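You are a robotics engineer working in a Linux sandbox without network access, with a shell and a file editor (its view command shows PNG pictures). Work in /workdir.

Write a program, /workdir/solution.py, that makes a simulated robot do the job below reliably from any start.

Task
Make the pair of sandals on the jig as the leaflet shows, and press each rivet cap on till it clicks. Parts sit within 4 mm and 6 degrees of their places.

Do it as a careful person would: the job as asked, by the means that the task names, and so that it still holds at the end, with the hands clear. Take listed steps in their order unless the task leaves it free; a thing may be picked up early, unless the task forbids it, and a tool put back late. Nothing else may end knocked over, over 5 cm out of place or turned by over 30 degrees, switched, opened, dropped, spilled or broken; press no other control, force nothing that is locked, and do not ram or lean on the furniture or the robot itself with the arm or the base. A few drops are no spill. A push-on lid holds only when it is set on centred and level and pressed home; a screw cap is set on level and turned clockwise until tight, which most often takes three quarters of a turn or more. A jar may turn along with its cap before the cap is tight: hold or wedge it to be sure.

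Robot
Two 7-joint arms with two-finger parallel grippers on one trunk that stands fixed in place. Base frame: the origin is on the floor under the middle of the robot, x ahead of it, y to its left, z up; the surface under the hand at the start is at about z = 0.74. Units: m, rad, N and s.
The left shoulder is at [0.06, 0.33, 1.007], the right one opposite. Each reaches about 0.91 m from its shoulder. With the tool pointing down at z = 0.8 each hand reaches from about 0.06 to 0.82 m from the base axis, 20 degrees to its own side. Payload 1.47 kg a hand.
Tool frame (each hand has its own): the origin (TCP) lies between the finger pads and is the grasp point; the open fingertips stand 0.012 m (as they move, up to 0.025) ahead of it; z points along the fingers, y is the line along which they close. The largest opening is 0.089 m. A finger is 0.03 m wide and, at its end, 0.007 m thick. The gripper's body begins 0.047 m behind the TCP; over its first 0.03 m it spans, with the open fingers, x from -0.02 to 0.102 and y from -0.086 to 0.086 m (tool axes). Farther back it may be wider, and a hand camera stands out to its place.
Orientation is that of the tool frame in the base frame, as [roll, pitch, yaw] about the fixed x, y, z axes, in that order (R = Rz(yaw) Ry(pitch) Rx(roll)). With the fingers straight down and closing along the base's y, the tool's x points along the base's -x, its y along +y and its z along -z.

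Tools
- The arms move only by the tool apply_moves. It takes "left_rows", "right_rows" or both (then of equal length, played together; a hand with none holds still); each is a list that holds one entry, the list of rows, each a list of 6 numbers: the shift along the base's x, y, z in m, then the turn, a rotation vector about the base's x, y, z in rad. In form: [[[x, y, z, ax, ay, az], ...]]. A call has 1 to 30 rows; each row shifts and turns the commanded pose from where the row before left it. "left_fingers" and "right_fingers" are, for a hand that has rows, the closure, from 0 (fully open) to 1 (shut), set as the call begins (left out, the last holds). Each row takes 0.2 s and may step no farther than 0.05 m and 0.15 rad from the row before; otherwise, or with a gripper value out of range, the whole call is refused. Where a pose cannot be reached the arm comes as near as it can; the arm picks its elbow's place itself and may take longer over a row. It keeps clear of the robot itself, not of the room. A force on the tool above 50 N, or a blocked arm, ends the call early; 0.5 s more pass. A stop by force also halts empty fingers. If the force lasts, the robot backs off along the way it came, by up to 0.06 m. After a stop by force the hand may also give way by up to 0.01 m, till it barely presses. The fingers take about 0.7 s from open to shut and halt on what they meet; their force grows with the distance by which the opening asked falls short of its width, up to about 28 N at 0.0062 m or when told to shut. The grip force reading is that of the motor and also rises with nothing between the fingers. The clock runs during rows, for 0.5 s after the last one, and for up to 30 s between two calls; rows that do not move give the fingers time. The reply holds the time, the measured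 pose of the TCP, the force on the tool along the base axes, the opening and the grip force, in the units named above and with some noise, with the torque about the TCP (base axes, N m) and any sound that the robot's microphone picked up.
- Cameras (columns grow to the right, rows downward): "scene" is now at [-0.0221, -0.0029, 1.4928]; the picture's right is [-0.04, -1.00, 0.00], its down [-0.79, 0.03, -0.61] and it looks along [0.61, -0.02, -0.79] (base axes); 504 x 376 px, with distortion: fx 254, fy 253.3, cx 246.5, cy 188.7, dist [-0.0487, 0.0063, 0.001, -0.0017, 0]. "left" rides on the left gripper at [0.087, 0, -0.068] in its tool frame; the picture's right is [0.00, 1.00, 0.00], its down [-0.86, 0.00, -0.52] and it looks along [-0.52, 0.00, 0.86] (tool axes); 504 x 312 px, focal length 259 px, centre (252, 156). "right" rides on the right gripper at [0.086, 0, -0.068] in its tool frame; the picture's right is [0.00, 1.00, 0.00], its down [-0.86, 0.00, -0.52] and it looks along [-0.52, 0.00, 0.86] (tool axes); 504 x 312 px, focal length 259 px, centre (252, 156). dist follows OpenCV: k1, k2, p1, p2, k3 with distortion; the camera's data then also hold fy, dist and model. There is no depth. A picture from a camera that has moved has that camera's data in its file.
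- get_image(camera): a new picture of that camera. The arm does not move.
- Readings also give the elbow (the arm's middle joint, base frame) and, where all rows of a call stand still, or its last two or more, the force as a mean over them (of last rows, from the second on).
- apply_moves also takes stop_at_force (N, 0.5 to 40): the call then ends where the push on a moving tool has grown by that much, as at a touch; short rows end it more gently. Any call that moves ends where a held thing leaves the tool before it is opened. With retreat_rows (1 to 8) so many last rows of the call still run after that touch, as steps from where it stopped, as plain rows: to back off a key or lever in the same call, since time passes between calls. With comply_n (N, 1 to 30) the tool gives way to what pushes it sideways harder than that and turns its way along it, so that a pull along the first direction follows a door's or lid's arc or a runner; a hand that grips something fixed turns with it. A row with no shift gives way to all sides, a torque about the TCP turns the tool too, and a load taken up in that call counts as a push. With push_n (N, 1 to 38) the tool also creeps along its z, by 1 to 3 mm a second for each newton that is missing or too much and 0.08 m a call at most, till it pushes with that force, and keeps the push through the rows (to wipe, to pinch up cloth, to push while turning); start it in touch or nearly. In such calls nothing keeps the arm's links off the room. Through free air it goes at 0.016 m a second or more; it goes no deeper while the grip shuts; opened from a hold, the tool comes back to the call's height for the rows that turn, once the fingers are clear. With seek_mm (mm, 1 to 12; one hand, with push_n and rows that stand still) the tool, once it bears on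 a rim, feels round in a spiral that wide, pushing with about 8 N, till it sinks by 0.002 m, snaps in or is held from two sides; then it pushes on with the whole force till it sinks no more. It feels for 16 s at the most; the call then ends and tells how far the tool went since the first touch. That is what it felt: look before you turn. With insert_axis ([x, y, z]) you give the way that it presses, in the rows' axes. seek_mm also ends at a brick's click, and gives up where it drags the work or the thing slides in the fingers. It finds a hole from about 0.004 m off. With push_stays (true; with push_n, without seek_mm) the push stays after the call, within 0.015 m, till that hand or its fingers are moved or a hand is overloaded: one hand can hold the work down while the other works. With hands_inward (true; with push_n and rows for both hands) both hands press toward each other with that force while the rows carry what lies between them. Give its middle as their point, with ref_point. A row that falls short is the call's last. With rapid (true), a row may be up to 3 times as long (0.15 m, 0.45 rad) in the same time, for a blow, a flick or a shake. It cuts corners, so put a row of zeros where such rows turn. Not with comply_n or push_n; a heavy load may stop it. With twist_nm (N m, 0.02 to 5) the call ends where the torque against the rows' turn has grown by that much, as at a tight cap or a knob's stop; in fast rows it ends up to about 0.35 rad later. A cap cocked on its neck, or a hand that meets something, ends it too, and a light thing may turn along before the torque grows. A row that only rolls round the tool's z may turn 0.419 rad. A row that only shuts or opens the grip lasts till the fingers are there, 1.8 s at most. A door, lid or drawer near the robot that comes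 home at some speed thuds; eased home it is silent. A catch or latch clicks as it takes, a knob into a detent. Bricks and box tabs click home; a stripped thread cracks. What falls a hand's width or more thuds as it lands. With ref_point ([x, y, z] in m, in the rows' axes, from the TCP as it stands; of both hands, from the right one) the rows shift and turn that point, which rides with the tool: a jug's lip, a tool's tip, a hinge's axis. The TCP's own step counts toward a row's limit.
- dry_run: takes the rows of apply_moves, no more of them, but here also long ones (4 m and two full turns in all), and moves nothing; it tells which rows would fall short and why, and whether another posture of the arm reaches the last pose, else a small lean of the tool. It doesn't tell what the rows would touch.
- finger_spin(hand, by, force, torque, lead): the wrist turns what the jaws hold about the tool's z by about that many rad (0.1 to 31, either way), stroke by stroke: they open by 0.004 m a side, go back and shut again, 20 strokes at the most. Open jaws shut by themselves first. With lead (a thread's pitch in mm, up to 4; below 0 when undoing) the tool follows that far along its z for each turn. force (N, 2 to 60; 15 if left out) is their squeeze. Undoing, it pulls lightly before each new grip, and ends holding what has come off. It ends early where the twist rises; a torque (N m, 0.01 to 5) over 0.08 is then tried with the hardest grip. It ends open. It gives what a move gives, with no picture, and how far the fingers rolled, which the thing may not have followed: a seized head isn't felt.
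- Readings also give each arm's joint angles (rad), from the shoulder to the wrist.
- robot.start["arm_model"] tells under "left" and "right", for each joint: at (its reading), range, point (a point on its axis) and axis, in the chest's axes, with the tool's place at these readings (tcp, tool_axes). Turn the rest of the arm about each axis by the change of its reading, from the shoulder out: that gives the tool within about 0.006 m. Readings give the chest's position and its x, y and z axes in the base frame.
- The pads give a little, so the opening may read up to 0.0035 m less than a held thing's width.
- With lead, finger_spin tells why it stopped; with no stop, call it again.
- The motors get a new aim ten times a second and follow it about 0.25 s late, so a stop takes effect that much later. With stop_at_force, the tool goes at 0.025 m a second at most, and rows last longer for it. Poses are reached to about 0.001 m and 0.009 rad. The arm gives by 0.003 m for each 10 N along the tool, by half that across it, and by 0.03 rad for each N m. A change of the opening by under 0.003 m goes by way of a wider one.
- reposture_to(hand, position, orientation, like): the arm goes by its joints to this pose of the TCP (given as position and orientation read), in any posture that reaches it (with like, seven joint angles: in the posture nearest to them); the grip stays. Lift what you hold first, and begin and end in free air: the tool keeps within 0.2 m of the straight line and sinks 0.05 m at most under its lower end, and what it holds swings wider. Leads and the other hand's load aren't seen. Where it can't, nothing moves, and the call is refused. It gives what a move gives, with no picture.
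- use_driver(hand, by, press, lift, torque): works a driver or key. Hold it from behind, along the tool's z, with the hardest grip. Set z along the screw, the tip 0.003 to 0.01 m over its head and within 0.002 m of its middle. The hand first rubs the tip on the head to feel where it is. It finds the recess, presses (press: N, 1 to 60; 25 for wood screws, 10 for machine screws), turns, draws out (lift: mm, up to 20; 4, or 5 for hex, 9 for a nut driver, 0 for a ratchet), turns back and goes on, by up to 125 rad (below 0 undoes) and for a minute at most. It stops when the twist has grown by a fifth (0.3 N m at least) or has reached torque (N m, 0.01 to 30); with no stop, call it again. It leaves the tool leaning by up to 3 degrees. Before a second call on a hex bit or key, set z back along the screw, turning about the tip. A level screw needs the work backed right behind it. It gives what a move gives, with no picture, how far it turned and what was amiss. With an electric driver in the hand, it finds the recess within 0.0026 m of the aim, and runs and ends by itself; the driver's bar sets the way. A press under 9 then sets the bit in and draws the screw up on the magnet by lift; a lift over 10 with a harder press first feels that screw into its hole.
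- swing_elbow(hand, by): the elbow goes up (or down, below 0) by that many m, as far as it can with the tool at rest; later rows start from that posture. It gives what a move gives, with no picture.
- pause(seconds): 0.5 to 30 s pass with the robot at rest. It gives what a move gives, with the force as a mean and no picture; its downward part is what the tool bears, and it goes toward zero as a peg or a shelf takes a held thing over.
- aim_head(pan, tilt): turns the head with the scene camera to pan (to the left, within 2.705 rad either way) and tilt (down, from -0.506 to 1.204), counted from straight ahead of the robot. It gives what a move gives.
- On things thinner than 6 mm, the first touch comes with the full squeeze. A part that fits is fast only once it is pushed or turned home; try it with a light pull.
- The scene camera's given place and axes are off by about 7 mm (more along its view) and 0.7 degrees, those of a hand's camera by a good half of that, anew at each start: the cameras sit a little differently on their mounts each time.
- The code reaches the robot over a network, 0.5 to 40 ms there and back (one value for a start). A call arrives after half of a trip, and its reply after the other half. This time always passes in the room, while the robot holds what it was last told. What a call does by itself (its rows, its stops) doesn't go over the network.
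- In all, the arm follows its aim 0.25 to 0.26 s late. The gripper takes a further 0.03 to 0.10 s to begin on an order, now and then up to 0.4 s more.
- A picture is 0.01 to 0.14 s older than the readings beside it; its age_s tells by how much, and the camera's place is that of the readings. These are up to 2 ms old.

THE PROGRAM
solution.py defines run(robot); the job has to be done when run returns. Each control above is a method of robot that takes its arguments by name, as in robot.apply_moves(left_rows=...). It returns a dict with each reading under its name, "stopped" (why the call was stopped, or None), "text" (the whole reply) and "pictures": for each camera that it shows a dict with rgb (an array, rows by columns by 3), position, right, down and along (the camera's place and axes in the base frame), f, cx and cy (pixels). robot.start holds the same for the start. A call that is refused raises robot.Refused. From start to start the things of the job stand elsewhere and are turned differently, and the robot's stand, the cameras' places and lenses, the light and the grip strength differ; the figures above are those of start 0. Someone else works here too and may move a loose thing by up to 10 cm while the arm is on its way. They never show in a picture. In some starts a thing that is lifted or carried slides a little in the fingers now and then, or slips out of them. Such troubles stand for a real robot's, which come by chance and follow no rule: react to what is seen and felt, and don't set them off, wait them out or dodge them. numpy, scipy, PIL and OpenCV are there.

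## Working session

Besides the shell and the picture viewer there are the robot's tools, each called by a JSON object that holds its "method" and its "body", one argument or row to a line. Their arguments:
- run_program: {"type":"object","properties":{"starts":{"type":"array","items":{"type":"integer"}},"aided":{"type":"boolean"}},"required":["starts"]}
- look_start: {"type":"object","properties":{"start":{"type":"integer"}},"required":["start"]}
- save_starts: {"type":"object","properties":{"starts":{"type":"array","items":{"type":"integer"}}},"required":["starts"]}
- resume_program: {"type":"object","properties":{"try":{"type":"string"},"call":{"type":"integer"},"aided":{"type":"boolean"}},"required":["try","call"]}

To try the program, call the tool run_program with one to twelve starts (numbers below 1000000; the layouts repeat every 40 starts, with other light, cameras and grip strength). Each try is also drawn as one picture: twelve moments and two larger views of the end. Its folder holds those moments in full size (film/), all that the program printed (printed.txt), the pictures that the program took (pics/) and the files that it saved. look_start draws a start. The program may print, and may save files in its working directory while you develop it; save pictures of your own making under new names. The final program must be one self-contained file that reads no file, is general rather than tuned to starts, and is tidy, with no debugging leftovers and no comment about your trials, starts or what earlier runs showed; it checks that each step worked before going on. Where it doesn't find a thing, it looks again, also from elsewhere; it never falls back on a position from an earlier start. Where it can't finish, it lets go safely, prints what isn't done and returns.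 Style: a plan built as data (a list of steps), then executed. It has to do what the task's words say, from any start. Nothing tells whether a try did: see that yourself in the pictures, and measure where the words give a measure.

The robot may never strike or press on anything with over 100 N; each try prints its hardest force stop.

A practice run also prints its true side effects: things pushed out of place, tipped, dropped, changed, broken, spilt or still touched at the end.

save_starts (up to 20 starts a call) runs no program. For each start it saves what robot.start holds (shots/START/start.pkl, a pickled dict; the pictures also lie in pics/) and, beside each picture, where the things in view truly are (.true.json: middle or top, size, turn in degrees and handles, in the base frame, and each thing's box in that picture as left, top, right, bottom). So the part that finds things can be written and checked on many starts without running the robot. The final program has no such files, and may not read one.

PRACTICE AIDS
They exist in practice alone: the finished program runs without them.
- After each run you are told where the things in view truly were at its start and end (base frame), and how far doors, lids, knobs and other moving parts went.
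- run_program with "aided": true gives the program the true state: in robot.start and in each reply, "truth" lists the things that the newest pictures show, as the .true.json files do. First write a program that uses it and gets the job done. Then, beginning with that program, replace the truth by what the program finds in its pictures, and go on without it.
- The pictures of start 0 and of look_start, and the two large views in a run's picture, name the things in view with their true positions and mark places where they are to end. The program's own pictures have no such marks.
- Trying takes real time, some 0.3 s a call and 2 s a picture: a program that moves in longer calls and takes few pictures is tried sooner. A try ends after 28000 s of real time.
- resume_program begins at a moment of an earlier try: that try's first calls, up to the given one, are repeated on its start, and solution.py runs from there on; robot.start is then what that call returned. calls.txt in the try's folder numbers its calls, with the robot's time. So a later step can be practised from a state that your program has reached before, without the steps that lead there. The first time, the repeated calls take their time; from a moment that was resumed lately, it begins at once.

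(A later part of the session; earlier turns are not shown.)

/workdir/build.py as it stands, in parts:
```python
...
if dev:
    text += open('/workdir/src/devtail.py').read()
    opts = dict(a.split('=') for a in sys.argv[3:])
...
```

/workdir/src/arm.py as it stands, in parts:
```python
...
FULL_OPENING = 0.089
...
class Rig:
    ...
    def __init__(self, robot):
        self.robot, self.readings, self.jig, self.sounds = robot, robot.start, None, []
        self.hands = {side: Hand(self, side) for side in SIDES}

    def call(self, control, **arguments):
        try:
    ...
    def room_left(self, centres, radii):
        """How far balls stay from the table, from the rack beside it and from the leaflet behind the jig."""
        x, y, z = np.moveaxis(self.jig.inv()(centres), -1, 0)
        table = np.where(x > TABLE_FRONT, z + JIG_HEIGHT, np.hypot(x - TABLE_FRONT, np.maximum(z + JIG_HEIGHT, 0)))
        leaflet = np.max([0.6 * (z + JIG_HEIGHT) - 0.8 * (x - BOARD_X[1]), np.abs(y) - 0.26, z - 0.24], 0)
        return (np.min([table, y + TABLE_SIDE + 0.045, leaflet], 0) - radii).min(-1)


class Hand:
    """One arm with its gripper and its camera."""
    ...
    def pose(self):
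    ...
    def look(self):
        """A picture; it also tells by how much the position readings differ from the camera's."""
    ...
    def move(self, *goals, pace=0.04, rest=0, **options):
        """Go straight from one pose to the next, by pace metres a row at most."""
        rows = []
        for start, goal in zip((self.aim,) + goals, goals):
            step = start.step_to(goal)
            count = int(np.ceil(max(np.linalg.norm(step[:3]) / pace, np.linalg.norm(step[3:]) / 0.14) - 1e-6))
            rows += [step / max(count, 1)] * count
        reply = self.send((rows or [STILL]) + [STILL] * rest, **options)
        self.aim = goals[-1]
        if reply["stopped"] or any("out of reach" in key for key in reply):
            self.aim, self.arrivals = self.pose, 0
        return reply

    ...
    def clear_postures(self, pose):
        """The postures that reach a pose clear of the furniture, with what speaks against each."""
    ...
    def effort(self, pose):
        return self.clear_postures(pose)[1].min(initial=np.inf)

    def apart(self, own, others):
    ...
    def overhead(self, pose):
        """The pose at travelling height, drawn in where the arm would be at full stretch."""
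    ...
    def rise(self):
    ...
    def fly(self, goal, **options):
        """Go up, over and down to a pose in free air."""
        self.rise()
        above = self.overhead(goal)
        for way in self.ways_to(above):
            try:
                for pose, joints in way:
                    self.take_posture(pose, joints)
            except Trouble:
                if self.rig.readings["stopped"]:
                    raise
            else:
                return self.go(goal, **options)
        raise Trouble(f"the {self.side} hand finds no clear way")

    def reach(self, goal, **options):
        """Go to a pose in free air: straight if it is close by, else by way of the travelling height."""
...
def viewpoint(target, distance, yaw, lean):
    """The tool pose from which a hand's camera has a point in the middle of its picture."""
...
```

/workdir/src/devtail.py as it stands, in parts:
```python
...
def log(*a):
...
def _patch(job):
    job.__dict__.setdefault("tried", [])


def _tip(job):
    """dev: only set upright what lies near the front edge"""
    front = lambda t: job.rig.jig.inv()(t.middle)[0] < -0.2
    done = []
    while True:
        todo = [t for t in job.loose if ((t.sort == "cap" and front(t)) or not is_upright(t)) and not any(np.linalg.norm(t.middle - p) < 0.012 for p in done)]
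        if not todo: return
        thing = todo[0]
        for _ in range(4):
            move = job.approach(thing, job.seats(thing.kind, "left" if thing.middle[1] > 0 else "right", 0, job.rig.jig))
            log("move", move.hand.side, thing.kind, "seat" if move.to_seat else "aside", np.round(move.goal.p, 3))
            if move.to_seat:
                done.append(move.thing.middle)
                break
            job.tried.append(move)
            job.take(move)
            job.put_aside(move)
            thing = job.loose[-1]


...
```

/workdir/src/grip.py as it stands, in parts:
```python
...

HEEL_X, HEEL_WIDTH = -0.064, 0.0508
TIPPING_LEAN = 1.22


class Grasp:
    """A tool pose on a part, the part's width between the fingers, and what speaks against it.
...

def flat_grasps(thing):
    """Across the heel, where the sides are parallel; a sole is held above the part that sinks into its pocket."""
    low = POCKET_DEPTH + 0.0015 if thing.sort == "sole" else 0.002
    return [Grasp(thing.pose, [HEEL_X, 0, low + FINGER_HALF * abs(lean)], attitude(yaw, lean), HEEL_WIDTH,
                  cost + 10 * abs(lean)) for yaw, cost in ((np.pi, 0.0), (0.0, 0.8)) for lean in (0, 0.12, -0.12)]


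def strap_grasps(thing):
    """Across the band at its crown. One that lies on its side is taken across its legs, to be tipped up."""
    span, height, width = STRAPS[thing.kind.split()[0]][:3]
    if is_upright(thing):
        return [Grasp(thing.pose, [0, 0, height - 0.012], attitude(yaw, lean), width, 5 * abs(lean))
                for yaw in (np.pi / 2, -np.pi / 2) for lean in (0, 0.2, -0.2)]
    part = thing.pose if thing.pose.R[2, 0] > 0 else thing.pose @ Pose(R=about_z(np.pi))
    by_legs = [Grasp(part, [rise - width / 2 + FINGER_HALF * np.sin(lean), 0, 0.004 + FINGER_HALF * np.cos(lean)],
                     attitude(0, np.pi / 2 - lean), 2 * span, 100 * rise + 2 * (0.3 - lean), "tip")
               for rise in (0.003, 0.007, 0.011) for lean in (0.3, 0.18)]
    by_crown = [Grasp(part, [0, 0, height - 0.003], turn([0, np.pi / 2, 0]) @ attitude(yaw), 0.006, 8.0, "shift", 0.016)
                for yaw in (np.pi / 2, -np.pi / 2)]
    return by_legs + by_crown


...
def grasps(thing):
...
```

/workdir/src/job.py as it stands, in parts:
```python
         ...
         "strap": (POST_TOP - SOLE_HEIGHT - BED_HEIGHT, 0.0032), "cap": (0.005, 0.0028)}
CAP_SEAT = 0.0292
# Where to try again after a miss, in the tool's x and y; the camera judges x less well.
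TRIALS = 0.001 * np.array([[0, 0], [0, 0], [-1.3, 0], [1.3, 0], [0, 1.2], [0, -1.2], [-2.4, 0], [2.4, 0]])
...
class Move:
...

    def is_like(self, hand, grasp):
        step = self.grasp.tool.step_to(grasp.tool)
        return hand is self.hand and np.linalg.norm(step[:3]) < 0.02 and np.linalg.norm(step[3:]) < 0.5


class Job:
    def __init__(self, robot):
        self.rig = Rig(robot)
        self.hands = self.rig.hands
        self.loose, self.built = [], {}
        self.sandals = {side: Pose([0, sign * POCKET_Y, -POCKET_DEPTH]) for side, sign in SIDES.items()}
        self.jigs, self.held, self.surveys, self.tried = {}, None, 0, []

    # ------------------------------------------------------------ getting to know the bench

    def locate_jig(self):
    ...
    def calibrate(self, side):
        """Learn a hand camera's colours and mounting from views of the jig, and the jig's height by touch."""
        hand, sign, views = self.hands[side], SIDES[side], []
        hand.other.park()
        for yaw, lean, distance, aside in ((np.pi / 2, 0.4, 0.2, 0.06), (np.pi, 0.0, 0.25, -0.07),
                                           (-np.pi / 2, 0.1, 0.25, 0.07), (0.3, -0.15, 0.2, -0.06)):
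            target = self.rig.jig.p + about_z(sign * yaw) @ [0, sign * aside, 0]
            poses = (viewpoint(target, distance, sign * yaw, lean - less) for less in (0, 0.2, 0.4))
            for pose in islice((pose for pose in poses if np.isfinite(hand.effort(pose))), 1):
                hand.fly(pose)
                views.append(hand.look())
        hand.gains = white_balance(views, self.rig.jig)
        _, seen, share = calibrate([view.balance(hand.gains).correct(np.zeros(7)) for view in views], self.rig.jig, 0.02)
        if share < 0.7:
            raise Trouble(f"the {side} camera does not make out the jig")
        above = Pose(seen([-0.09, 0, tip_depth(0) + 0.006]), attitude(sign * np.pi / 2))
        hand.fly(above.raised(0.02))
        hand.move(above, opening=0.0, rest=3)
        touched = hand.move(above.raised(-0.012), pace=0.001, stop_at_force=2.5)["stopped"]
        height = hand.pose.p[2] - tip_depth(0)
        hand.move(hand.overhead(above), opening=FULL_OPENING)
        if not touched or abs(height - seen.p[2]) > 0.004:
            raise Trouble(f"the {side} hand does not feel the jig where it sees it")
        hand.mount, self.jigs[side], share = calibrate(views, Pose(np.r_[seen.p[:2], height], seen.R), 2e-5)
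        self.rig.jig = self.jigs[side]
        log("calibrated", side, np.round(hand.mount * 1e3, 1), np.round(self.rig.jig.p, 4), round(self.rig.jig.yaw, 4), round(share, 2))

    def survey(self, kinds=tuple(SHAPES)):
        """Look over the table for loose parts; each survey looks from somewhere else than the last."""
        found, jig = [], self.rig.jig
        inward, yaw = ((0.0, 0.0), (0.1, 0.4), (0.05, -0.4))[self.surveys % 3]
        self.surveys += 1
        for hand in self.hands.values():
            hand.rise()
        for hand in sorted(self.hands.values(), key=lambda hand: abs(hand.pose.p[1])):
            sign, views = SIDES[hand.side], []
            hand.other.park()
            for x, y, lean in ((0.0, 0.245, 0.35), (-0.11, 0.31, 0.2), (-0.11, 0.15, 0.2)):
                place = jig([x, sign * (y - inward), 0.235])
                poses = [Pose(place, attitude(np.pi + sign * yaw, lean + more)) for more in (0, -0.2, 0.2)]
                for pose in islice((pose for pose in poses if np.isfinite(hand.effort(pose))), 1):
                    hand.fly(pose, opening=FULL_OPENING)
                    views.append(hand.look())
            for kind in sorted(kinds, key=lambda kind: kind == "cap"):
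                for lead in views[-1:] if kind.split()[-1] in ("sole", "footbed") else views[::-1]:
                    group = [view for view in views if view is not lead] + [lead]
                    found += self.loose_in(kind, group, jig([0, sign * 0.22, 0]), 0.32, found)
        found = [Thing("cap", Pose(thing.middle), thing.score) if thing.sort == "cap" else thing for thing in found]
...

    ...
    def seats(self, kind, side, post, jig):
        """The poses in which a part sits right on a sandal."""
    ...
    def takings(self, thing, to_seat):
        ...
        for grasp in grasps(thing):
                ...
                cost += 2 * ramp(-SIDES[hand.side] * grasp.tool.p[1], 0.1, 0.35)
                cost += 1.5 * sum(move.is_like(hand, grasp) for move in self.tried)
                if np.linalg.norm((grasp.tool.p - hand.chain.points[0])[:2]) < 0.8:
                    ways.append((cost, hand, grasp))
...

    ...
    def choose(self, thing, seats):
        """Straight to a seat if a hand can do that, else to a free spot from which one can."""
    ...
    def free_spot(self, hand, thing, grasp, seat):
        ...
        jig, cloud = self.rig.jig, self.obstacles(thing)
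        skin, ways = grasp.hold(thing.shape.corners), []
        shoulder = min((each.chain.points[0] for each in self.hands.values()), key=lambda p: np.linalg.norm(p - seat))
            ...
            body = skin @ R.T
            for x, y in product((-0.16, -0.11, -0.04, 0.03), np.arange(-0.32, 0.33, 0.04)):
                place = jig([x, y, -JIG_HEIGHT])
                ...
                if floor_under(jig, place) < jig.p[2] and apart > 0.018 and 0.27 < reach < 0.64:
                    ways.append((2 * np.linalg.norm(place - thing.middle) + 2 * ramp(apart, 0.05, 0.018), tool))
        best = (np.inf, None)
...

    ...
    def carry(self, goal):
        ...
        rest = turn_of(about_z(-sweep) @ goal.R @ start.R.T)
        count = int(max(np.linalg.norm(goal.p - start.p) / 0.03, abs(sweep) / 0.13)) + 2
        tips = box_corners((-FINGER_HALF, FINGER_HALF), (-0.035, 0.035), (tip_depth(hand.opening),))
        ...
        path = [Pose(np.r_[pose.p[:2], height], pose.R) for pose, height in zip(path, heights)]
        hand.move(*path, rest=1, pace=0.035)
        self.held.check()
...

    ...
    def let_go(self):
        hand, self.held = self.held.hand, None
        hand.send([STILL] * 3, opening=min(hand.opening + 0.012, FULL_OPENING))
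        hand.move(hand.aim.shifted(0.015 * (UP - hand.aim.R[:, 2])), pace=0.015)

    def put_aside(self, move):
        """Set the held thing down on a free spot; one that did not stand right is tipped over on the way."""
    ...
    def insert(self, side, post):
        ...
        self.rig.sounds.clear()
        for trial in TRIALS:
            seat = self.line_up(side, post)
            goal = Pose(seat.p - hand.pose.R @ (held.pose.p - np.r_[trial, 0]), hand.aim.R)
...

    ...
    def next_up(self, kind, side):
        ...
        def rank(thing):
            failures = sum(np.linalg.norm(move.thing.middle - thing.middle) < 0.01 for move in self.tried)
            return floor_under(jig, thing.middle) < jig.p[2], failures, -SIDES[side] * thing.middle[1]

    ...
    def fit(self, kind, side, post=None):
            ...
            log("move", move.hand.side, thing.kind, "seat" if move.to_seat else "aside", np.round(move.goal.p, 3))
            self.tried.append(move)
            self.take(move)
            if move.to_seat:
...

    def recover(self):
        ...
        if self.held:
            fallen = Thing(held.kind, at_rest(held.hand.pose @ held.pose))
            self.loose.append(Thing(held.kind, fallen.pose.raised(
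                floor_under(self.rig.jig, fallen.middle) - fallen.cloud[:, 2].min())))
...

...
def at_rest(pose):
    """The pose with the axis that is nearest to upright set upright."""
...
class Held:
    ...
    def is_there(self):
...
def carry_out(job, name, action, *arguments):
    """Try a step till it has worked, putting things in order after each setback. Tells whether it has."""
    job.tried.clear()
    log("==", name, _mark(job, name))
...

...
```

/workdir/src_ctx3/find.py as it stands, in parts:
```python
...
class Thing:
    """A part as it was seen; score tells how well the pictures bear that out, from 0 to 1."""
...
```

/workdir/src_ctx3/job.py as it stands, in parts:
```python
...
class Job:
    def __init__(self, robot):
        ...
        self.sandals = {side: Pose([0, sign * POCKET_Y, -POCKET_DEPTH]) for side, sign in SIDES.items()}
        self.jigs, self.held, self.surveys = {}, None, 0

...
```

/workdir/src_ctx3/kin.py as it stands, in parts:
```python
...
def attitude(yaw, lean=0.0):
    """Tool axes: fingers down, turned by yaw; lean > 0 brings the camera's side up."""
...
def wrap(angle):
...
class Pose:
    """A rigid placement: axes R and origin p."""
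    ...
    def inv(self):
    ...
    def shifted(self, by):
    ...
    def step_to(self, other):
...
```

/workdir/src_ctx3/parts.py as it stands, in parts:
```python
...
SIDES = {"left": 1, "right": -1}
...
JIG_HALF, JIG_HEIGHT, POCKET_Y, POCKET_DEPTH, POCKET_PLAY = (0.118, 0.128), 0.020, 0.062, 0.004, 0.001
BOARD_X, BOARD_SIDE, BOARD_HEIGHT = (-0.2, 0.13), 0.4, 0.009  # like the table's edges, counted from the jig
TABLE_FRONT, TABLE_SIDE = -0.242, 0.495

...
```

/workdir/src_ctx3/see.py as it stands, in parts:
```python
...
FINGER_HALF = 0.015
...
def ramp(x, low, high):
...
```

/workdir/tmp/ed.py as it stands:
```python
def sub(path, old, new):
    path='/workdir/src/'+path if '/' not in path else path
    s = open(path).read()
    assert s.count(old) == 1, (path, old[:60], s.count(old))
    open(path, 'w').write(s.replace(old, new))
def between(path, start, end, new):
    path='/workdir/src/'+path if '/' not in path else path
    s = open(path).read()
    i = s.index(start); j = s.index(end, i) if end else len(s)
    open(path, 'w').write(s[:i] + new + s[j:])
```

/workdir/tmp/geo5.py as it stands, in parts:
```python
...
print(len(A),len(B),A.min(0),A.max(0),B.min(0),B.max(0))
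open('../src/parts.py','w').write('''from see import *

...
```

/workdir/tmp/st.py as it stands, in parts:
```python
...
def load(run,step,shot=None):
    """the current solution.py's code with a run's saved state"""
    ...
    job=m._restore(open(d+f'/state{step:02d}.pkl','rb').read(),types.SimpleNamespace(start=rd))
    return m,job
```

View /workdir/tmp/a.png

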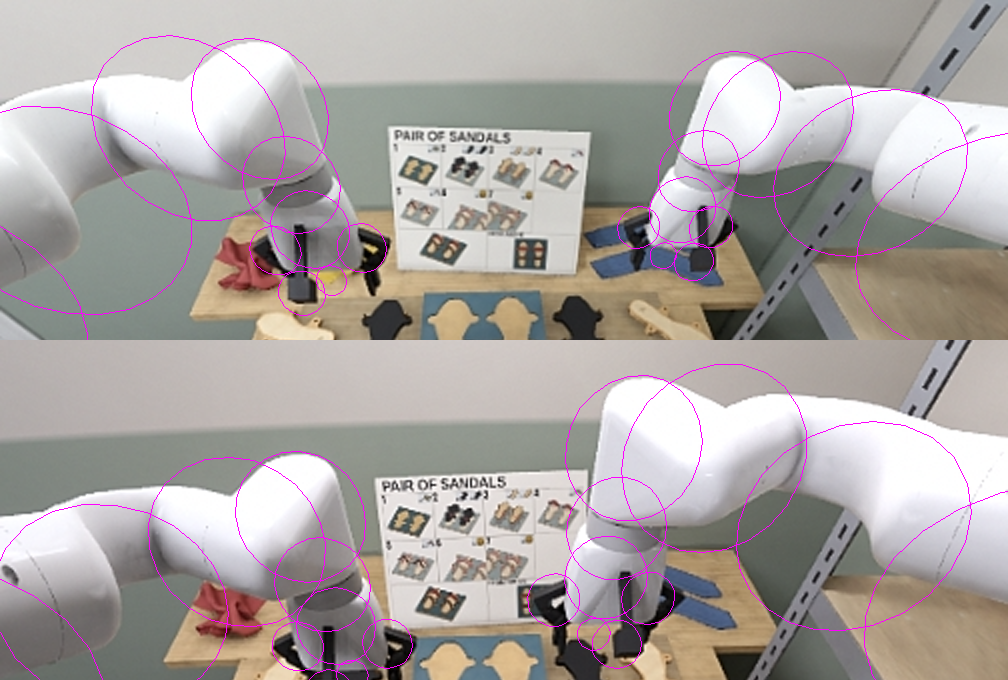

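```bash
cd /workdir && PYTHONPATH=tmp python3 - <<'E'
from ed import *
sub('parts.py','TABLE_FRONT, TABLE_SIDE = -0.242, 0.495','TABLE_FRONT, TABLE_SIDE, RACK_END, RACK_SIDE = -0.242, 0.495, -0.037, -0.504')
sub('arm.py','''        return (np.min([table, y + TABLE_SIDE + 0.045, leaflet], 0) - radii).min(-1)''',
'''        rack = np.maximum(x - RACK_END, y - RACK_SIDE)
        return (np.min([table, rack, leaflet], 0) - radii).min(-1)''')
sub('arm.py','''        self.hands = {side: Hand(self, side) for side in SIDES}
''','''        self.hands = {side: Hand(self, side) for side in SIDES}
        self.heading, self.shunned = None, []  # where a hand was last sent, and where that went wrong
''')
sub('arm.py','''        rows = []
        for start, goal in zip''','''        rows, self.rig.heading = [], (self, goals[-1])
        for start, goal in zip''')
sub('arm.py','''        return self.clear_postures(pose)[1].min(initial=np.inf)
''','''        """What speaks against a pose: the strain of reaching it, and setbacks there."""
        steps = [pose.step_to(bad) for hand, bad in self.rig.shunned if hand is self]
        setbacks = sum(np.linalg.norm(step[:3]) < 0.04 and np.linalg.norm(step[3:]) < 0.5 for step in steps)
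        return self.clear_postures(pose)[1].min(initial=np.inf) + 2 * setbacks

    def look_from(self, poses):
        """A picture from the best of these poses, the earlier ones being preferred; none if all are out of reach."""
        costs = [self.effort(pose) + 1.5 * order for order, pose in enumerate(poses)]
        if np.isinf(min(costs)):
            return []
        self.fly(poses[int(np.argmin(costs))], opening=FULL_OPENING)
        return [self.look()]
''')
sub('arm.py','''        self.rise()
        above = self.overhead(goal)
''','''        self.rise()
        above, self.rig.heading = self.overhead(goal), (self, goal)
''')
between('job.py','            poses = (viewpoint(target, distance, sign * yaw, lean - less)','        hand.gains = white_balance',
'''            views += hand.look_from([viewpoint(target, distance, sign * yaw, lean - less) for less in (0, 0.2, 0.4)])
''')
between('job.py','                poses = [Pose(place, attitude(np.pi + sign * yaw','            for kind in sorted(kinds',
'''                views += hand.look_from([Pose(place, attitude(np.pi + sign * yaw, lean + more)) for more in (0, -0.2, 0.2)])
''')
between('job.py','''
    def is_like''','''

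class Job''','')
sub('job.py','self.jigs, self.held, self.surveys, self.tried = {}, None, 0, []','self.jigs, self.held, self.surveys = {}, None, 0')
sub('job.py','''                cost += 1.5 * sum(move.is_like(hand, grasp) for move in self.tried)
''','')
sub('job.py','failures = sum(np.linalg.norm(move.thing.middle - thing.middle) < 0.01 for move in self.tried)',
 'failures = sum(np.linalg.norm((pose.p - thing.middle)[:2]) < 0.05 for _, pose in self.rig.shunned)')
sub('job.py','''            self.tried.append(move)
''','')
sub('job.py','job.tried.clear()','job.rig.shunned.clear()')
sub('job.py','''        held = self.held
        if held and held.is_there():
            with suppress''','''        held = self.held
        if self.rig.heading and (not held or held.is_there()):
            self.rig.shunned.append(self.rig.heading)
        if held and held.is_there():
            with suppress''')
sub('job.py','skin, ways = grasp.hold(thing.shape.corners), []','skin, ways = grasp.hold(np.r_[thing.shape.corners, thing.shape.corners * [1, 0.3, 1]]), []')
sub('job.py','product((-0.16, -0.11, -0.04, 0.03),','product((-0.16, -0.11, -0.04, 0.0, 0.04),')
between('grip.py','def flat_grasps','def strap_grasps','''def flat_grasps(thing):
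    """Across the heel, where the sides are parallel; only to shift it, also across the waist or by a tab."""
    low = POCKET_DEPTH + 0.0015 if thing.sort == "sole" else 0.002  # a sole sinks into its pocket
    sign = SIDES[thing.kind.split()[0]]
    by_heel = [Grasp(thing.pose, [HEEL_X, 0, low + FINGER_HALF * abs(lean)], attitude(yaw, lean), HEEL_WIDTH,
                     cost + 10 * abs(lean)) for yaw, cost in ((np.pi, 0.0), (0.0, 0.8)) for lean in (0, 0.12, -0.12)]
    by_waist = [Grasp(thing.pose, [0.002, sign * 0.0035, 0.002], attitude(yaw), 0.061, 2.0, "shift") for yaw in (0, np.pi)]
    by_tabs = [Grasp(thing.pose, [x, sign * (y + np.sign(y) * FINGER_HALF), 0.002], attitude(yaw), TAB_WIDTH, 4.0, "shift")
               for x, y in TAB_ROOTS for yaw in (np.pi / 2, -np.pi / 2)]
    return by_heel + by_waist + by_tabs


''')
sub('grip.py','HEEL_X, HEEL_WIDTH = -0.064, 0.0508\n','HEEL_X, HEEL_WIDTH = -0.064, 0.0508\nTAB_ROOTS, TAB_WIDTH = ((-0.031, -0.029), (0.043, 0.0395), (0.043, -0.0395)), 0.0208\n')
sub('devtail.py','    job.__dict__.setdefault("tried", [])','    job.rig.__dict__.setdefault("shunned", []); job.rig.__dict__.setdefault("heading", None)')
sub('devtail.py','            job.tried.append(move)\n','')
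E
python3 build.py grip,job dev; sed -i 's/^    return m,job/    m._patch(job)\n    return m,job/' tmp/st.py; cd tmp; python3 - <<'E'
from st import *
np.set_printoptions(precision=3,suppress=True,linewidth=170)
for run in ('019_start43','019_start46'):
    m,job=load(run,7)
    jig=job.rig.jig
    t=[t for t in job.loose if t.kind=='right footbed'][0]
    t0=time.time();mv=job.choose(t,job.seats(t.kind,'right',None,jig))
    print(run,mv.hand.side,mv.grasp.use,mv.grasp.width,jig.inv()(mv.grasp.tool.p),np.degrees(mv.grasp.tool.yaw),jig.inv()(mv.goal.p),np.degrees(mv.goal.yaw),time.time()-t0)
    print([(g.use,round(job.hands['right'].effort(g.tool),2)) for g in m.grasps(t)])
E
cd ..; W=150 ./L 019_start40 'bore\|seen\|held\|  jig' | cut -c1-130 | head -90
```

```text
1822 lines
019_start43 right shift 0.061 [ 0.028 -0.411  0.002] -153.83936862438972 [-0.002 -0.275  0.003] -33.62185544390645 3.7547624111175537
[('fit', np.float64(inf)), ('fit', np.float64(inf)), ('fit', np.float64(inf)), ('fit', np.float64(inf)), ('fit', np.float64(inf)), ('fit', np.float64(inf)), ('shift', np.float64(0.87)), ('shift', np.float64(0.87)), ('shift', np.float64(0.32)), ('shift', np.float64(0.32)), ('shift', np.float64(0.91)), ('shift', np.float64(1.0)), ('shift', np.float64(0.01)), ('shift', np.float64(0.01))]
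019_start46 right shift 0.0208 [ 0.054 -0.367  0.01 ] -75.22856936412667 [-0.007 -0.209  0.007] -45.30644916942755 4.221319198608398
[('fit', np.float64(inf)), ('fit', np.float64(inf)), ('fit', np.float64(inf)), ('fit', np.float64(inf)), ('fit', np.float64(inf)), ('fit', np.float64(inf)), ('shift', np.float64(0.95)), ('shift', np.float64(0.95)), ('shift', np.float64(0.54)), ('shift', np.float64(0.41)), ('shift', np.float64(inf)), ('shift', np.float64(inf)), ('shift', np.float64(0.0)), ('shift', np.float64(0.0))]
== find the jig (step 0, call 0, cpu 1)
== set up the right camera (step 1, call 0, cpu 2)
calibrated right [ 2.   3.3 -3.6 -0.6  0.6 -9.8 -4.1] [0.6394 0.0045 0.7697] 0.0025 0.95
== set up the left camera (step 2, call 21, cpu 4)
calibrated left [ 0.2 -0.6 -3.8 -6.7  0.1  0.3 -1.3] [0.6397 0.0054 0.7689] -0.0023 0.9
== look over the parts (step 3, call 42, cpu 6)
survey [('right footbed', 0.98, [0.649, -0.332, 0.755], 0), ('left footbed', 0.96, [0.709, 0.391, 0.755], 0), ('right sole', 0.93,
== left sole on the left sandal (step 4, call 62, cpu 28)
move left left sole seat [0.576 0.068 0.793]
   inserted [0. 0.] [ 0.2 -0.3  0.5  1.2  0.8  2.5]
   check left sole 0.47 [-0.1 -0.8 -0.5 -2.8  3.4  1.6] high -0.1 0.78
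   sandal [ 0.2 61.4 -4.6] 0.0001
== right sole on the right sandal (step 5, call 86, cpu 30)
move right right sole seat [ 0.576 -0.056  0.793]
   inserted [0. 0.] [ 0.5  0.5  0.   2.2  0.5 -1.7]
   check right sole 0.5 [ 0.6  0.6 -0.4  1.1  0.6 -2. ] high -0.3 0.82
   sandal [  0.3 -61.3  -4.3] -0.0021
== left footbed on the left sandal (step 6, call 111, cpu 33)
move left left footbed seat [0.576 0.067 0.801]
TROUBLE the left footbed slipped out of the fingers
move left left footbed seat [0.576 0.067 0.801]
   inserted [0. 0.] [-0.2 -0.3  0.6  1.1  0.3  1.5]
   check left footbed 0.67 [-0.3 -0.5  0.4 -2.1  1.6 -0.1] high 0.6 0.98
== right footbed on the right sandal (step 7, call 151, cpu 38)
move right right footbed seat [ 0.576 -0.056  0.801]
   inserted [0. 0.] [ 0.3 -0.6  0.4 -0.8 -2.3 -2.3]
   check right footbed 0.65 [ 0.6 -0.3  0.1  0.4  1.4 -0.3] high 0.3 0.98
== red strap on the left sandal (step 8, call 176, cpu 39)
move left red strap seat [0.683 0.067 0.828]
   inserted [0. 0.] [ 0.6 -0.5  0.5 -1.2 -5.5 -1.7]
   check red strap 0.89 [  1.   -1.1  -1.1 -34.2  -5.4   2.3] high 0.7 0.93
== red strap on the right sandal (step 9, call 203, cpu 44)
move right red strap seat [ 0.683 -0.056  0.828]
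   inserted [0. 0.] [ 0.4 -0.9  8.1 -2.  -2.1 -2.3]
   inserted [0. 0.] [-0.1  0.2  0.1 10.3 -1.9  1.4]
   check red strap 0.92 [-0.4  0.6 -1.1 18.5 -0.6 -2.7] high -0.1 0.97
== brown strap on the left sandal (step 10, call 234, cpu 48)
move left brown strap seat [0.609 0.067 0.846]
   inserted [0. 0.] [-0.2 -1.   1.  -1.5 -3.5 -0.2]
   check brown strap 0.77 [-0.1 -1.6 -1.2 10.8  1.1 17.6] high -0.7 0.85
== brown strap on the right sandal (step 11, call 259, cpu 51)
move right brown strap seat [ 0.609 -0.056  0.846]
   inserted [0. 0.] [ 0.4 -1.   2.  -1.9  2.   2.3]
   check brown strap 0.83 [ 0.4 -0.7 -0.7  2.5  2.  11.5] high -0.6 0.86
== cap 1 of the left sandal (step 12, call 285, cpu 55)
move left cap seat [0.683 0.118 0.818]
   inserted [0. 0.] [ 0.2 -0.7  0.3 -2.7  1.  -1. ]
   pressed [-0.1 -0.7 -1.  -2.7  2.2 -1. ] ['snap']
== cap 2 of the left sandal (step 13, call 308, cpu 57)
move left cap seat [0.683 0.016 0.818]
   inserted [0. 0.] [ 0.5 -0.6  3.9 -0.1 -1.   0.2]
   sought [ -0.7   4.3  -0.8  -9.8 -22.1  27.1] []
   pressed [  0.    3.7  -1.1  -8.7 -29.1  30. ] ['snap']
== cap 3 of the left sandal (step 14, call 333, cpu 61)
move left cap aside [0.538 0.219 0.772]
   REFUSED reposture_to reposture_to was refused: it found no way there; nothing moved
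move left cap seat [0.609 0.113 0.818]
   inserted [0. 0.] [-0.1 -0.1  0.2  2.4  2.1 -3.2]
   pressed [-0.2  0.  -1.  -0.6 -0.  -5.2] ['snap']
== cap 4 of the left sandal (step 15, call 382, cpu 75)
move left cap seat [0.609 0.021 0.818]
   inserted [0. 0.] [-0.4 -0.5  4.2  2.8 -3.  -0.7]
   sought [-0.   3.9 -0.2 -9.1 -3.2 46.3] ['snap']
   pressed [-0.   3.9 -0.2 -9.1 -3.2 46.3] ['snap']
== cap 1 of the right sandal (step 16, call 404, cpu 79)
move right cap seat [ 0.683 -0.005  0.818]
   inserted [0. 0.] [-0.4 -1.   0.5  0.8 -1.1  3. ]
   pressed [ 0.1 -1.1 -0.9  0.8 -3.1  2. ] ['snap']
== cap 2 of the right sandal (step 17, call 430, cpu 82)
move right cap seat [ 0.683 -0.107  0.818]
   inserted [0. 0.] [ 1.2 -1.   3.7  3.2  2.  -0.1]
   sought [-0.2  2.2 -1.   1.2 -3.2 -3.2] ['snap']
   pressed [-0.2  2.2 -1.   1.2 -3.2 -3.2] ['snap']
== cap 3 of the right sandal (step 18, call 454, cpu 85)
move left cap seat [ 0.609 -0.007  0.818]
   inserted [0. 0.] [ 0.2 -0.5  1.6 -5.4  1.2 -2.6]
   pressed [ 0.4  0.   0.3 -9.4  1.2 -4.6] ['snap']
== cap 4 of the right sandal (step 19, call 479, cpu 87)
move left cap seat [ 0.609 -0.102  0.818]
   inserted [0. 0.] [0.2 0.4 1.1 5.8 2.1 4.3]
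   pressed [ 0.3  0.2 -0.1  5.8  2.1  4.3] ['snap']
== take the hands away (step 20, call 501, cpu 90)
END [] 742.2 cpu 91
```

```bash
cd /workdir; W=150 ./L 019_start49 'bore\|seen\|  jig\|check\|sandal \[' | awk '/cap 1 of the left/{p=1} p||/TROUBLE/' | awk '/held/{h=$0;next} /inserted/{print h} {print}' | cut -c1-110; grep -B12 -A12 'TROUBLE the right sole slipped' runs/019_start49/log.txt | cut -c1-200
```

```text
TROUBLE the right sole slipped out of the fingers
TROUBLE the right footbed slipped out of the fingers
== cap 1 of the left sandal (step 12, call 290, cpu 56)
move left cap seat [0.582 0.118 0.817]
   held cap 0.65 [ 0.1  0.1 -0.3 -0.  -2.8 -0. ] [-8.3  0.1 24.5]
   inserted [0. 0.] [ 0.8 -0.5  0.5 -2.7 -3.4 -4.4]
   pressed [ 0.4 -0.  -1.  -7.7 -5.4 -4.4] ['snap']
== cap 2 of the left sandal (step 13, call 313, cpu 59)
TROUBLE the cap is no longer where it was
survey [('cap', 0.87, [0.324, -0.285, 0.744], 0), ('cap', 0.82, [0.329, -0.216, 0.744], 0), ('cap', 0.82, [0.3
move left cap seat [0.582 0.016 0.817]
   held cap 0.99 [ 0.2  0.  -0.4 -0.  -4.5  0. ] [-8.7  0.  22.8]
   inserted [0. 0.] [ 0.2 -0.6  4.2  3.8 -1.5  3.1]
   sought [ 1.3  2.6 -1.3 -0.1  0.6  2.1] []
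   pressed [ 0.9  1.9 -1.1 -0.1  0.7  3.1] ['snap']
== cap 3 of the left sandal (step 14, call 366, cpu 69)
move left cap seat [0.508 0.113 0.817]
   held cap 0.95 [ 0.3  0.  -0.3  0.  -5.7 -0. ] [-7.9 -0.  22.6]
   inserted [0. 0.] [ 0.6 -1.1  0.5 -1.8 -0.3  3.8]
   pressed [ 0.7 -1.4 -1.  -4.8 -1.4 -0.2] ['snap']
== cap 4 of the left sandal (step 15, call 388, cpu 73)
move left cap seat [0.508 0.021 0.817]
   held cap 0.89 [-0.1 -0.  -0.5 -0.  -0.9  0. ] [-8.3 -0.1 24.9]
   inserted [0. 0.] [ 0.4  0.9  2.3 -0.7  1.7  1.1]
   pressed [-0.   0.9  0.8  4.3  4.7  3.1] ['snap']
== cap 1 of the right sandal (step 16, call 412, cpu 76)
move right cap seat [ 0.583 -0.006  0.817]
   held cap 0.92 [ 0.1 -0.  -0.4 -0.  -3.5  0. ] [-7.8  0.1 23. ]
   inserted [0. 0.] [ 0.1 -0.   0.9 -1.8  0.7  2.4]
   pressed [ 0.5 -0.2 -0.7  0.2  0.7  2.4] ['snap']
== cap 2 of the right sandal (step 17, call 438, cpu 80)
move right cap seat [ 0.583 -0.108  0.817]
   held cap 1.0 [ 0.1  0.  -0.2  0.  -1.8  0. ] [-9.6  0.2 22.7]
   inserted [0. 0.] [0.2 0.3 0.5 4.6 1.7 2.4]
   pressed [-0.2  0.3 -0.8  2.6 -1.5 -0.7] ['snap']
== cap 3 of the right sandal (step 18, call 460, cpu 84)
move right cap seat [ 0.509 -0.01   0.817]
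   held cap 0.87 [ 0.1  0.  -0.1 -0.  -1.6 -0. ] [-6.7  0.1 22.9]
   inserted [0. 0.] [ 0.2 -0.1  1.  -3.4 -0.5  2.2]
   pressed [ 0.4  0.4 -0.2 -3.5  1.7  2.2] ['snap']
== cap 4 of the right sandal (step 19, call 484, cpu 87)
move right cap seat [ 0.509 -0.102  0.817]
   held cap 0.98 [ 0.   0.  -0.   0.  -0.7 -0. ] [-8.1 -0.  22.8]
   inserted [0. 0.] [ 0.6  0.   1.4 -0.7 -3.5  1.9]
   pressed [ 0.4  0.1 -0.3 -0.7 -3.5  1.9] ['snap']
== take the hands away (step 20, call 506, cpu 91)
END [] 704.8 cpu 91
   t140.8 apply r n8 p[ 0.4853 -0.2003  0.8184] w0.0668 f[0.1 0.2 0.3] q[ 0.3  0.2 -0.   2.3  0.   0.7  0.3] {'right_fingers': 0.249}  
   [pic v021 right]
   seen right sole 0.94 [ 0.5495 -0.201   0.764 ] tilt 0 confirmed [0.97, 0.94]
move right right sole seat [ 0.475 -0.057  0.793]
   t142.4 apply r n2 p[ 0.4854 -0.2013  0.8187] w0.0668 f[ 0.4 -0.3 -0.4] q[ 0.3  0.2 -0.   2.3  0.   0.7  0.3] {'right_fingers': 0.249}  
   t143.4 apply r n2 p[ 0.4844 -0.2016  0.8097] w0.0668 f[-0.3  0.6  0.2] q[ 0.3  0.2 -0.   2.3  0.   0.6  0.3]   
   t145.5 apply r n8 p[ 0.485  -0.2006  0.7777] w0.0668 f[ 0.3 -0.8 -0.3] q[ 0.3  0.3 -0.   2.3  0.   0.5  0.3] {'stop_at_force': 6}  
   t147.0 apply r n4 p[ 0.4846 -0.2006  0.778 ] w0.0523 f[ 0.8 -0.6  0. ] q[ 0.3  0.3 -0.   2.3  0.   0.5  0.3] {'right_fingers': 1.0}  
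   t148.1 apply r n3 p[ 0.4856 -0.2005  0.7973] w0.0523 f[ 0.4 -0.3 -0.4] q[ 0.3  0.2 -0.   2.3  0.   0.6  0.3]   
   [pic v022 right]
   held right sole 0.92 [-0.4 -0.8  0.1 -4.5 -1.7 -2. ] [64.4 -0.8 28.7]
   t150.1 apply r n7 p[ 0.4763 -0.0734  0.8371] w0.0000 f[-1.4  0.3  0.9] q[ 0.5  0.2  0.1  2.1 -0.   0.8  0.6]  stopped in row 7 (right hand): the held thing left the tool; the commanded pose is now 
TROUBLE the right sole slipped out of the fingers
   t151.0 apply r n2 p[ 0.4773 -0.076   0.8828] w0.0000 f[-0.2  0.2  0.4] q[ 0.5  0.2  0.1  2.1 -0.   0.9  0.6]   
   t152.7 repos r n0 p[ 0.5141 -0.0727  0.9245] w0.0000 f[0.3 0.1 0.6] q[ 0.5  0.   0.1  2.3 -0.5  0.5  1. ]   
   t154.2 apply r n2 p[ 0.514  -0.0729  0.9244] w0.0887 f[-0.4 -0.6 -0.4] q[ 0.5  0.   0.1  2.3 -0.5  0.5  1. ] {'right_fingers': 0.0}  
   [pic v023 right]
   seen right sole 0.96 [ 0.5451 -0.1952  0.7643] tilt 0  None
   t156.2 repos r n0 p[ 0.48   -0.1947  0.8838] w0.0887 f[ 0.4 -0.1 -0.3] q[ 0.4  0.  -0.1  2.3  0.   0.8  0.3]   
   t157.5 apply r n3 p[ 0.4803 -0.1946  0.819 ] w0.0667 f[-0.4 -0.1 -0.1] q[ 0.4  0.1 -0.   2.3  0.   0.6  0.3] {'right_fingers': 0.249}  
   [pic v024 right]
   seen right sole 0.94 [ 0.5451 -0.1949  0.7645] tilt 0 confirmed [0.96, 0.93]
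move right right sole seat [ 0.475 -0.057  0.793]
   t159.2 apply r n2 p[ 0.4813 -0.1933  0.8195] w0.0667 f[-0.7  1.5 -0.1] q[ 0.4  0.1 -0.   2.3  0.   0.6  0.3] {'right_fingers': 0.249}  
   t160.1 apply r n2 p[ 0.4812 -0.1932  0.809 ] w0.0667 f[-0.7 -0.7 -0.3] q[ 0.4  0.2 -0.   2.3  0.   0.6  0.3]   
```

```bash
cd /workdir; grep -B7 -A7 'TROUBLE the right footbed slipped' runs/019_start49/log.txt | grep -v 'pic v'| cut -c1-260; echo; grep -B7 -A7 'TROUBLE the left footbed slipped' runs/019_start40/log.txt | grep -v 'pic v' | cut -c1-260; grep -h 'held.*\(sole\|footbed\|strap\)' runs/019_start4[09]/log.txt | cut -c1-100 | head -70
```

```text
   t218.8 apply r n2 p[ 0.4872 -0.3556  0.7885] w0.0662 f[-0.3 -0.4  0. ] q[-0.1  0.2  0.   2.4  0.   0.6 -0.1]   
   t220.3 apply r n5 p[ 0.4875 -0.3561  0.7736] w0.0662 f[0.1 0.  0.9] q[-0.1  0.2  0.   2.4 -0.   0.5 -0.1] {'stop_at_force': 6}  
   t222.1 apply r n4 p[ 0.4879 -0.3563  0.774 ] w0.0525 f[0.3 0.3 2.4] q[-0.1  0.2  0.   2.4  0.   0.5 -0.1] {'right_fingers': 1.0}  
   t223.2 apply r n3 p[ 0.4869 -0.3563  0.7931] w0.0525 f[-0.3 -1.  -0.9] q[-0.1  0.2  0.   2.4  0.   0.6 -0.1]   
   held right footbed 1.0 [-0.6 -0.9  0.4 -2.  -1.1 -1.7] [63.  -0.9 25.1]
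   t226.4 apply r n13 p[ 0.4752 -0.0668  0.8348] w0.0000 f[-1.   1.5  0.5] q[ 0.3  0.3  0.3  2.1 -0.1  0.8  0.6]  stopped in row 13 (right hand): the held thing left the tool; the commanded pose is now the measured one {'stopped in row 13 (right hand)': 'the h
TROUBLE the right footbed slipped out of the fingers
   t227.3 apply r n2 p[ 0.4757 -0.0698  0.8839] w0.0000 f[ 0.2  1.3 -0.5] q[ 0.3  0.2  0.3  2.1 -0.1  0.9  0.6]   
   t229.3 repos r n0 p[ 0.5156 -0.0792  0.915 ] w0.0000 f[-0.7 -0.4  0. ] q[ 0.2  0.   0.3  2.4  0.   0.3 -0. ]   
   t230.8 apply r n2 p[ 0.5155 -0.0793  0.915 ] w0.0890 f[0.5 0.7 0. ] q[ 0.2  0.   0.3  2.4  0.   0.3 -0. ] {'right_fingers': 0.0}  
   seen right footbed 1.0 [ 0.5479 -0.1841  0.7546] tilt 0  None
   t232.9 repos r n0 p[ 0.4837 -0.1854  0.8838] w0.0890 f[-0.6 -0.4 -0.3] q[ 0.1  0.   0.2  2.3 -0.   0.8  0.3]   
   t234.2 apply r n4 p[ 0.4831 -0.1848  0.8001] w0.0670 f[-0.6  0.4 -1. ] q[ 0.1  0.2  0.2  2.3 -0.1  0.6  0.4] {'right_fingers': 0.249}  

   t183.1 apply l n2 p[0.7728 0.3817 0.7901] w0.0664 f[ 0.1 -0.8  1. ] q[ 0.1  1.2 -0.5  0.7  0.5  1.3  2.8]   
   t184.6 apply l n5 p[0.7738 0.3833 0.7758] w0.0664 f[-0.1  0.2  0.8] q[ 0.1  1.2 -0.5  0.7  0.5  1.3  2.8] {'stop_at_force': 6}  
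   t186.5 apply l n4 p[0.7738 0.3831 0.7759] w0.0522 f[-0.5 -0.4 -0.1] q[ 0.1  1.2 -0.5  0.7  0.5  1.3  2.8] {'left_fingers': 1.0}  
   t187.6 apply l n3 p[0.773  0.3832 0.7954] w0.0522 f[ 1.7 -0.2 -0.6] q[ 0.1  1.2 -0.5  0.7  0.5  1.3  2.8]   
   held left footbed 1.0 [ 0.3  0.3  0.7  7.3 -1.2 -7.8] [65.7  0.3 26.7]
   t191.7 apply l n26 p[0.6565 0.1919 0.8259] w0.0000 f[-0.7 -2.   3.1] q[ 0.4  0.6 -0.3  1.6  0.2  0.9  1.3]  stopped in row 17 (left hand): the held thing left the tool; the commanded pose is now the measured one {'stopped in row 17 (left hand)': 'the held t
TROUBLE the left footbed slipped out of the fingers
   t192.7 apply l n2 p[0.6563 0.194  0.8805] w0.0000 f[1.2 0.3 0.6] q[ 0.4  0.6 -0.3  1.5  0.2  1.1  1.3]   
   t194.4 repos l n0 p[0.6668 0.2311 0.8951] w0.0000 f[ 0.  -0.1 -0.2] q[ 0.5  0.5 -0.2  1.7 -0.4  0.9  1.6]   
   t195.9 apply l n2 p[0.6666 0.231  0.8949] w0.0888 f[0.7 0.1 0. ] q[ 0.5  0.5 -0.2  1.7 -0.4  0.9  1.6] {'left_fingers': 0.0}  
   seen left footbed 0.99 [0.681  0.3168 0.7545] tilt 0  None
   t197.6 repos l n0 p[0.6929 0.2536 0.8843] w0.0888 f[ 0.1  0.6 -0.3] q[ 0.1  0.7 -0.   1.4 -0.   1.1  1.9]   
   t199.0 apply l n4 p[0.6914 0.2546 0.7988] w0.0667 f[-0.5 -0.7 -0.1] q[ 0.1  0.8 -0.   1.5  0.   0.9  1.9] {'left_fingers': 0.249}  
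   held left sole 0.9 [-0.3  0.7 -0.4  5.  -0.  -3.2] [64.7  0.7 26. ]
   held left sole 0.87 [-0.   0.  -0.  -1.7  0.4  0.4] [64.7  0.8 26. ]
   held left sole 0.86 [-0.  -0.   0.   1.  -0.6 -0.1] [64.6  0.8 26. ]
   held right sole 0.92 [-0.3 -1.   0.2 -2.  -3.5 -1. ] [63.7 -1.  28.4]
   held right sole 0.91 [ 0.  -0.   0.   2.4 -0.2 -0.5] [63.7 -1.  28.5]
   held right sole 0.89 [ 0.1  0.  -0.1  1.  -0.4 -0.7] [63.7 -1.  28.4]
   held left footbed 1.0 [ 0.3  0.3  0.7  7.3 -1.2 -7.8] [65.7  0.3 26.7]
   held left footbed 1.0 [ 0.2  0.7  0.1 11.3 -4.4 -2.3] [63.8  0.7 25.1]
   held left footbed 0.99 [-0.   0.   0.   0.1 -0.3  1. ] [63.8  0.7 25.1]
   held left footbed 0.99 [-0.   0.  -0.  -0.3 -0.   0.1] [63.8  0.7 25.1]
   held right footbed 1.0 [ 0.4 -0.5  0.1 -4.6  1.   6.8] [63.7 -0.5 24.2]
   held right footbed 1.0 [-0.  -0.   0.  -0.8 -0.2 -0.7] [63.7 -0.6 24.3]
   held right footbed 1.0 [ 0.  -0.   0.   0.6 -0.  -0.1] [63.7 -0.6 24.3]
   held red strap 0.9 [ -0.9   0.3  -0.5  -7.  -16.5   6.2] [-1.2  0.3 42.6]
   held red strap 0.91 [-0.1  0.1  0.7 -4.2  6.4 -0.6] [-1.3  0.4 43.3]
   held red strap 0.83 [-0.2  0.  -0.2 -2.5 -8.7 -0.7] [-1.5  0.4 43.1]
   held red strap 1.0 [-0.2 -0.4  0.2  9.2 -8.7 -9.7] [-0.4 -0.4 41. ]
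   held red strap 0.85 [-0.1 -0.1  0.1  7.2 -0.3  2.3] [-0.4 -0.6 41.1]
   held red strap 0.86 [ 0.1  0.  -0.3 -0.2  2.3  1. ] [-0.3 -0.6 40.8]
   held red strap 0.84 [-0.   0.  -0.1 -0.3 -6.3 -1.1] [-0.4 -0.6 40.7]
   held brown strap 0.97 [  0.2   0.5  -0.4 -15.2  16.2  21.9] [ 0.6  0.5 59.2]
   held brown strap 0.97 [-0.5  0.1  0.3 -1.6 -9.5 -2.9] [ 0.1  0.5 59.5]
   held brown strap 0.88 [ 0.5  0.1 -0.1 -4.7 14.4  2.8] [ 0.6  0.6 59.4]
   held brown strap 0.94 [  0.1   0.3  -0.3 -17.8   4.4  17.4] [-0.   0.3 60. ]
   held brown strap 0.95 [ -0.6   0.1   0.9  -1.1 -10.   -5.1] [-0.6  0.4 60.9]
   held brown strap 0.76 [ 0.1  0.1  0.5 -1.3  5.9 -1.9] [-0.6  0.5 61.4]
   held left sole 0.93 [ 0.5  0.8 -0.1 -0.4  3.  -2.6] [63.8  0.8 28.1]
   held left sole 0.85 [ 0.   0.  -0.1  0.2  0.6  0.4] [63.8  0.9 28.1]
   held left sole 0.81 [ 0.1  0.  -0.1  0.4 -0.6  0.2] [63.9  0.9 28. ]
   held right sole 0.92 [-0.4 -0.8  0.1 -4.5 -1.7 -2. ] [64.4 -0.8 28.7]
   held right sole 0.88 [-0.2 -0.8  0.7 -4.6 -7.  -0.9] [64.2 -0.8 28.7]
   held right sole 0.92 [-0.  -0.   0.   1.1 -0.2 -0.1] [64.2 -0.8 28.8]
   held right sole 0.89 [ 0.1 -0.  -0.1  1.1  0.2 -0.6] [64.3 -0.8 28.7]
   held left footbed 0.98 [ 0.   1.4  0.6 -2.7 -3.   9.3] [64.3  1.4 25.1]
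   held left footbed 0.99 [-0.  -0.   0.1 -0.9 -0.4  0.1] [64.3  1.4 25.2]
   held left footbed 0.99 [-0.   0.   0.   1.  -0.2  0.2] [64.2  1.4 25.2]
   held right footbed 1.0 [-0.6 -0.9  0.4 -2.  -1.1 -1.7] [63.  -0.9 25.1]
   held right footbed 1.0 [ 0.  -0.8  0.4  0.3 -2.9 -1. ] [64.1 -0.8 25.4]
   held right footbed 1.0 [ 0.  -0.  -0.  -0.3 -0.1 -0.7] [64.1 -0.9 25.4]
   held right footbed 1.0 [ 0.  -0.   0.  -0.2 -0.1 -0.1] [64.1 -0.9 25.4]
   held red strap 1.0 [ -0.5   0.5   0.3 -12.5 -16.5  -0.4] [-0.4  0.5 40.8]
   held red strap 0.91 [ 0.   0.1  0.2 -6.5 -2.1  0.4] [-0.4  0.6 41. ]
   held red strap 0.85 [-0.   0.  -0.9 -4.  -8.  -0.3] [-0.4  0.6 40.1]
   held red strap 0.98 [-0.3  0.1 -0.  -2.8 -1.5 -2.4] [ 1.2  0.1 41.5]
   held red strap 0.84 [ 0.2  0.  -0.4 -0.2 -0.6 -0.8] [ 1.4  0.2 41.1]
   held red strap 0.91 [ 0.  -0.1 -0.1  0.9  5.5  1.5] [ 1.4  0.1 41. ]
   held brown strap 0.96 [  0.   -0.3  -0.7  13.7   9.2 -16.9] [ 0.1 -0.3 58.3]
   held brown strap 0.99 [ -0.4  -0.1   0.1   5.3 -19.5   2.9] [-0.4 -0.4 58.4]
   held brown strap 0.83 [ 0.  -0.1  0.9 -0.6  0.5  3.3] [-0.4 -0.5 59.3]
   held brown strap 0.98 [-0.1 -0.2 -0.2  7.   4.4 -5.3] [ 0.8 -0.2 58.4]
   held brown strap 0.91 [ -0.4  -0.1   0.5   2.  -13.1   1.6] [ 0.4 -0.2 59. ]
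   held brown strap 0.76 [ 0.  -0.1  0.3  0.1  6.5  2.9] [ 0.4 -0.3 59.3]
```

```bash
cd /workdir && PYTHONPATH=tmp python3 - <<'E'
from ed import *
sub('job.py','''                    ways.append((2 * np.linalg.norm(place - thing.middle) + 2 * ramp(apart, 0.05, 0.018), tool))''',
'''                    cost = 2 * np.linalg.norm(place - thing.middle) + 2 * ramp(apart, 0.05, 0.018)
                    ways.append((cost + abs(wrap(yaw)) * (grasp.use != "tip"), tool))''')
sub('job.py','CAP_SEAT = 0.0292\n','CAP_SEAT, CAP_LEAD = 0.0292, 0.0009  # the height of a seated cap; how far beyond the post a held one is aimed\n')
sub('job.py','''        for trial in TRIALS:
''','''        for trial in TRIALS - [CAP_LEAD * (held.sort == "cap"), 0]:
''')
sub('job.py','hand.move(*path, rest=1, pace=0.035)','hand.move(*path, rest=1)')
sub('job.py','np.linalg.norm(goal.p - start.p) / 0.03, abs(sweep) / 0.13','np.linalg.norm(goal.p - start.p) / 0.025, abs(sweep) / 0.12')
sub('job.py','''            fallen = Thing(held.kind, at_rest(held.hand.pose @ held.pose))
''','''            back = (held.move.grasp.tool.p - held.hand.pose.p) * [1, 1, 0]
            back *= min(1, 0.09 / max(np.linalg.norm(back), 0.01))  # a slip is noticed a moment late
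            fallen = Thing(held.kind, at_rest(held.hand.pose @ held.pose).shifted(back))
''')
E
python3 build.py grip,job dev; cat > S <<'E'
#!/bin/bash
# summary of runs: S prefix
for d in /workdir/runs/$1*; do echo "--- $(basename $d) $(tail -1 $d/log.txt | cut -c1-80)"; awk '/^==/{s=$0; sub(/\(step /,"(",s); sub(/, cpu.*/,")",s)} /TROUBLE|aside|leant|sought|tips|REFUSED/{l=$0; if(l~/leant/){sub(/.*the (right|left)/,"leant:",l)}; if(l~/REFUSED/){r++} else print "  " substr(s,4) " | " substr(l,1,110)} /inserted/{n++} END{print "  inserts " n ", refusals " r+0}' $d/log.txt; done
E
chmod +x S
```

```text
1825 lines
```

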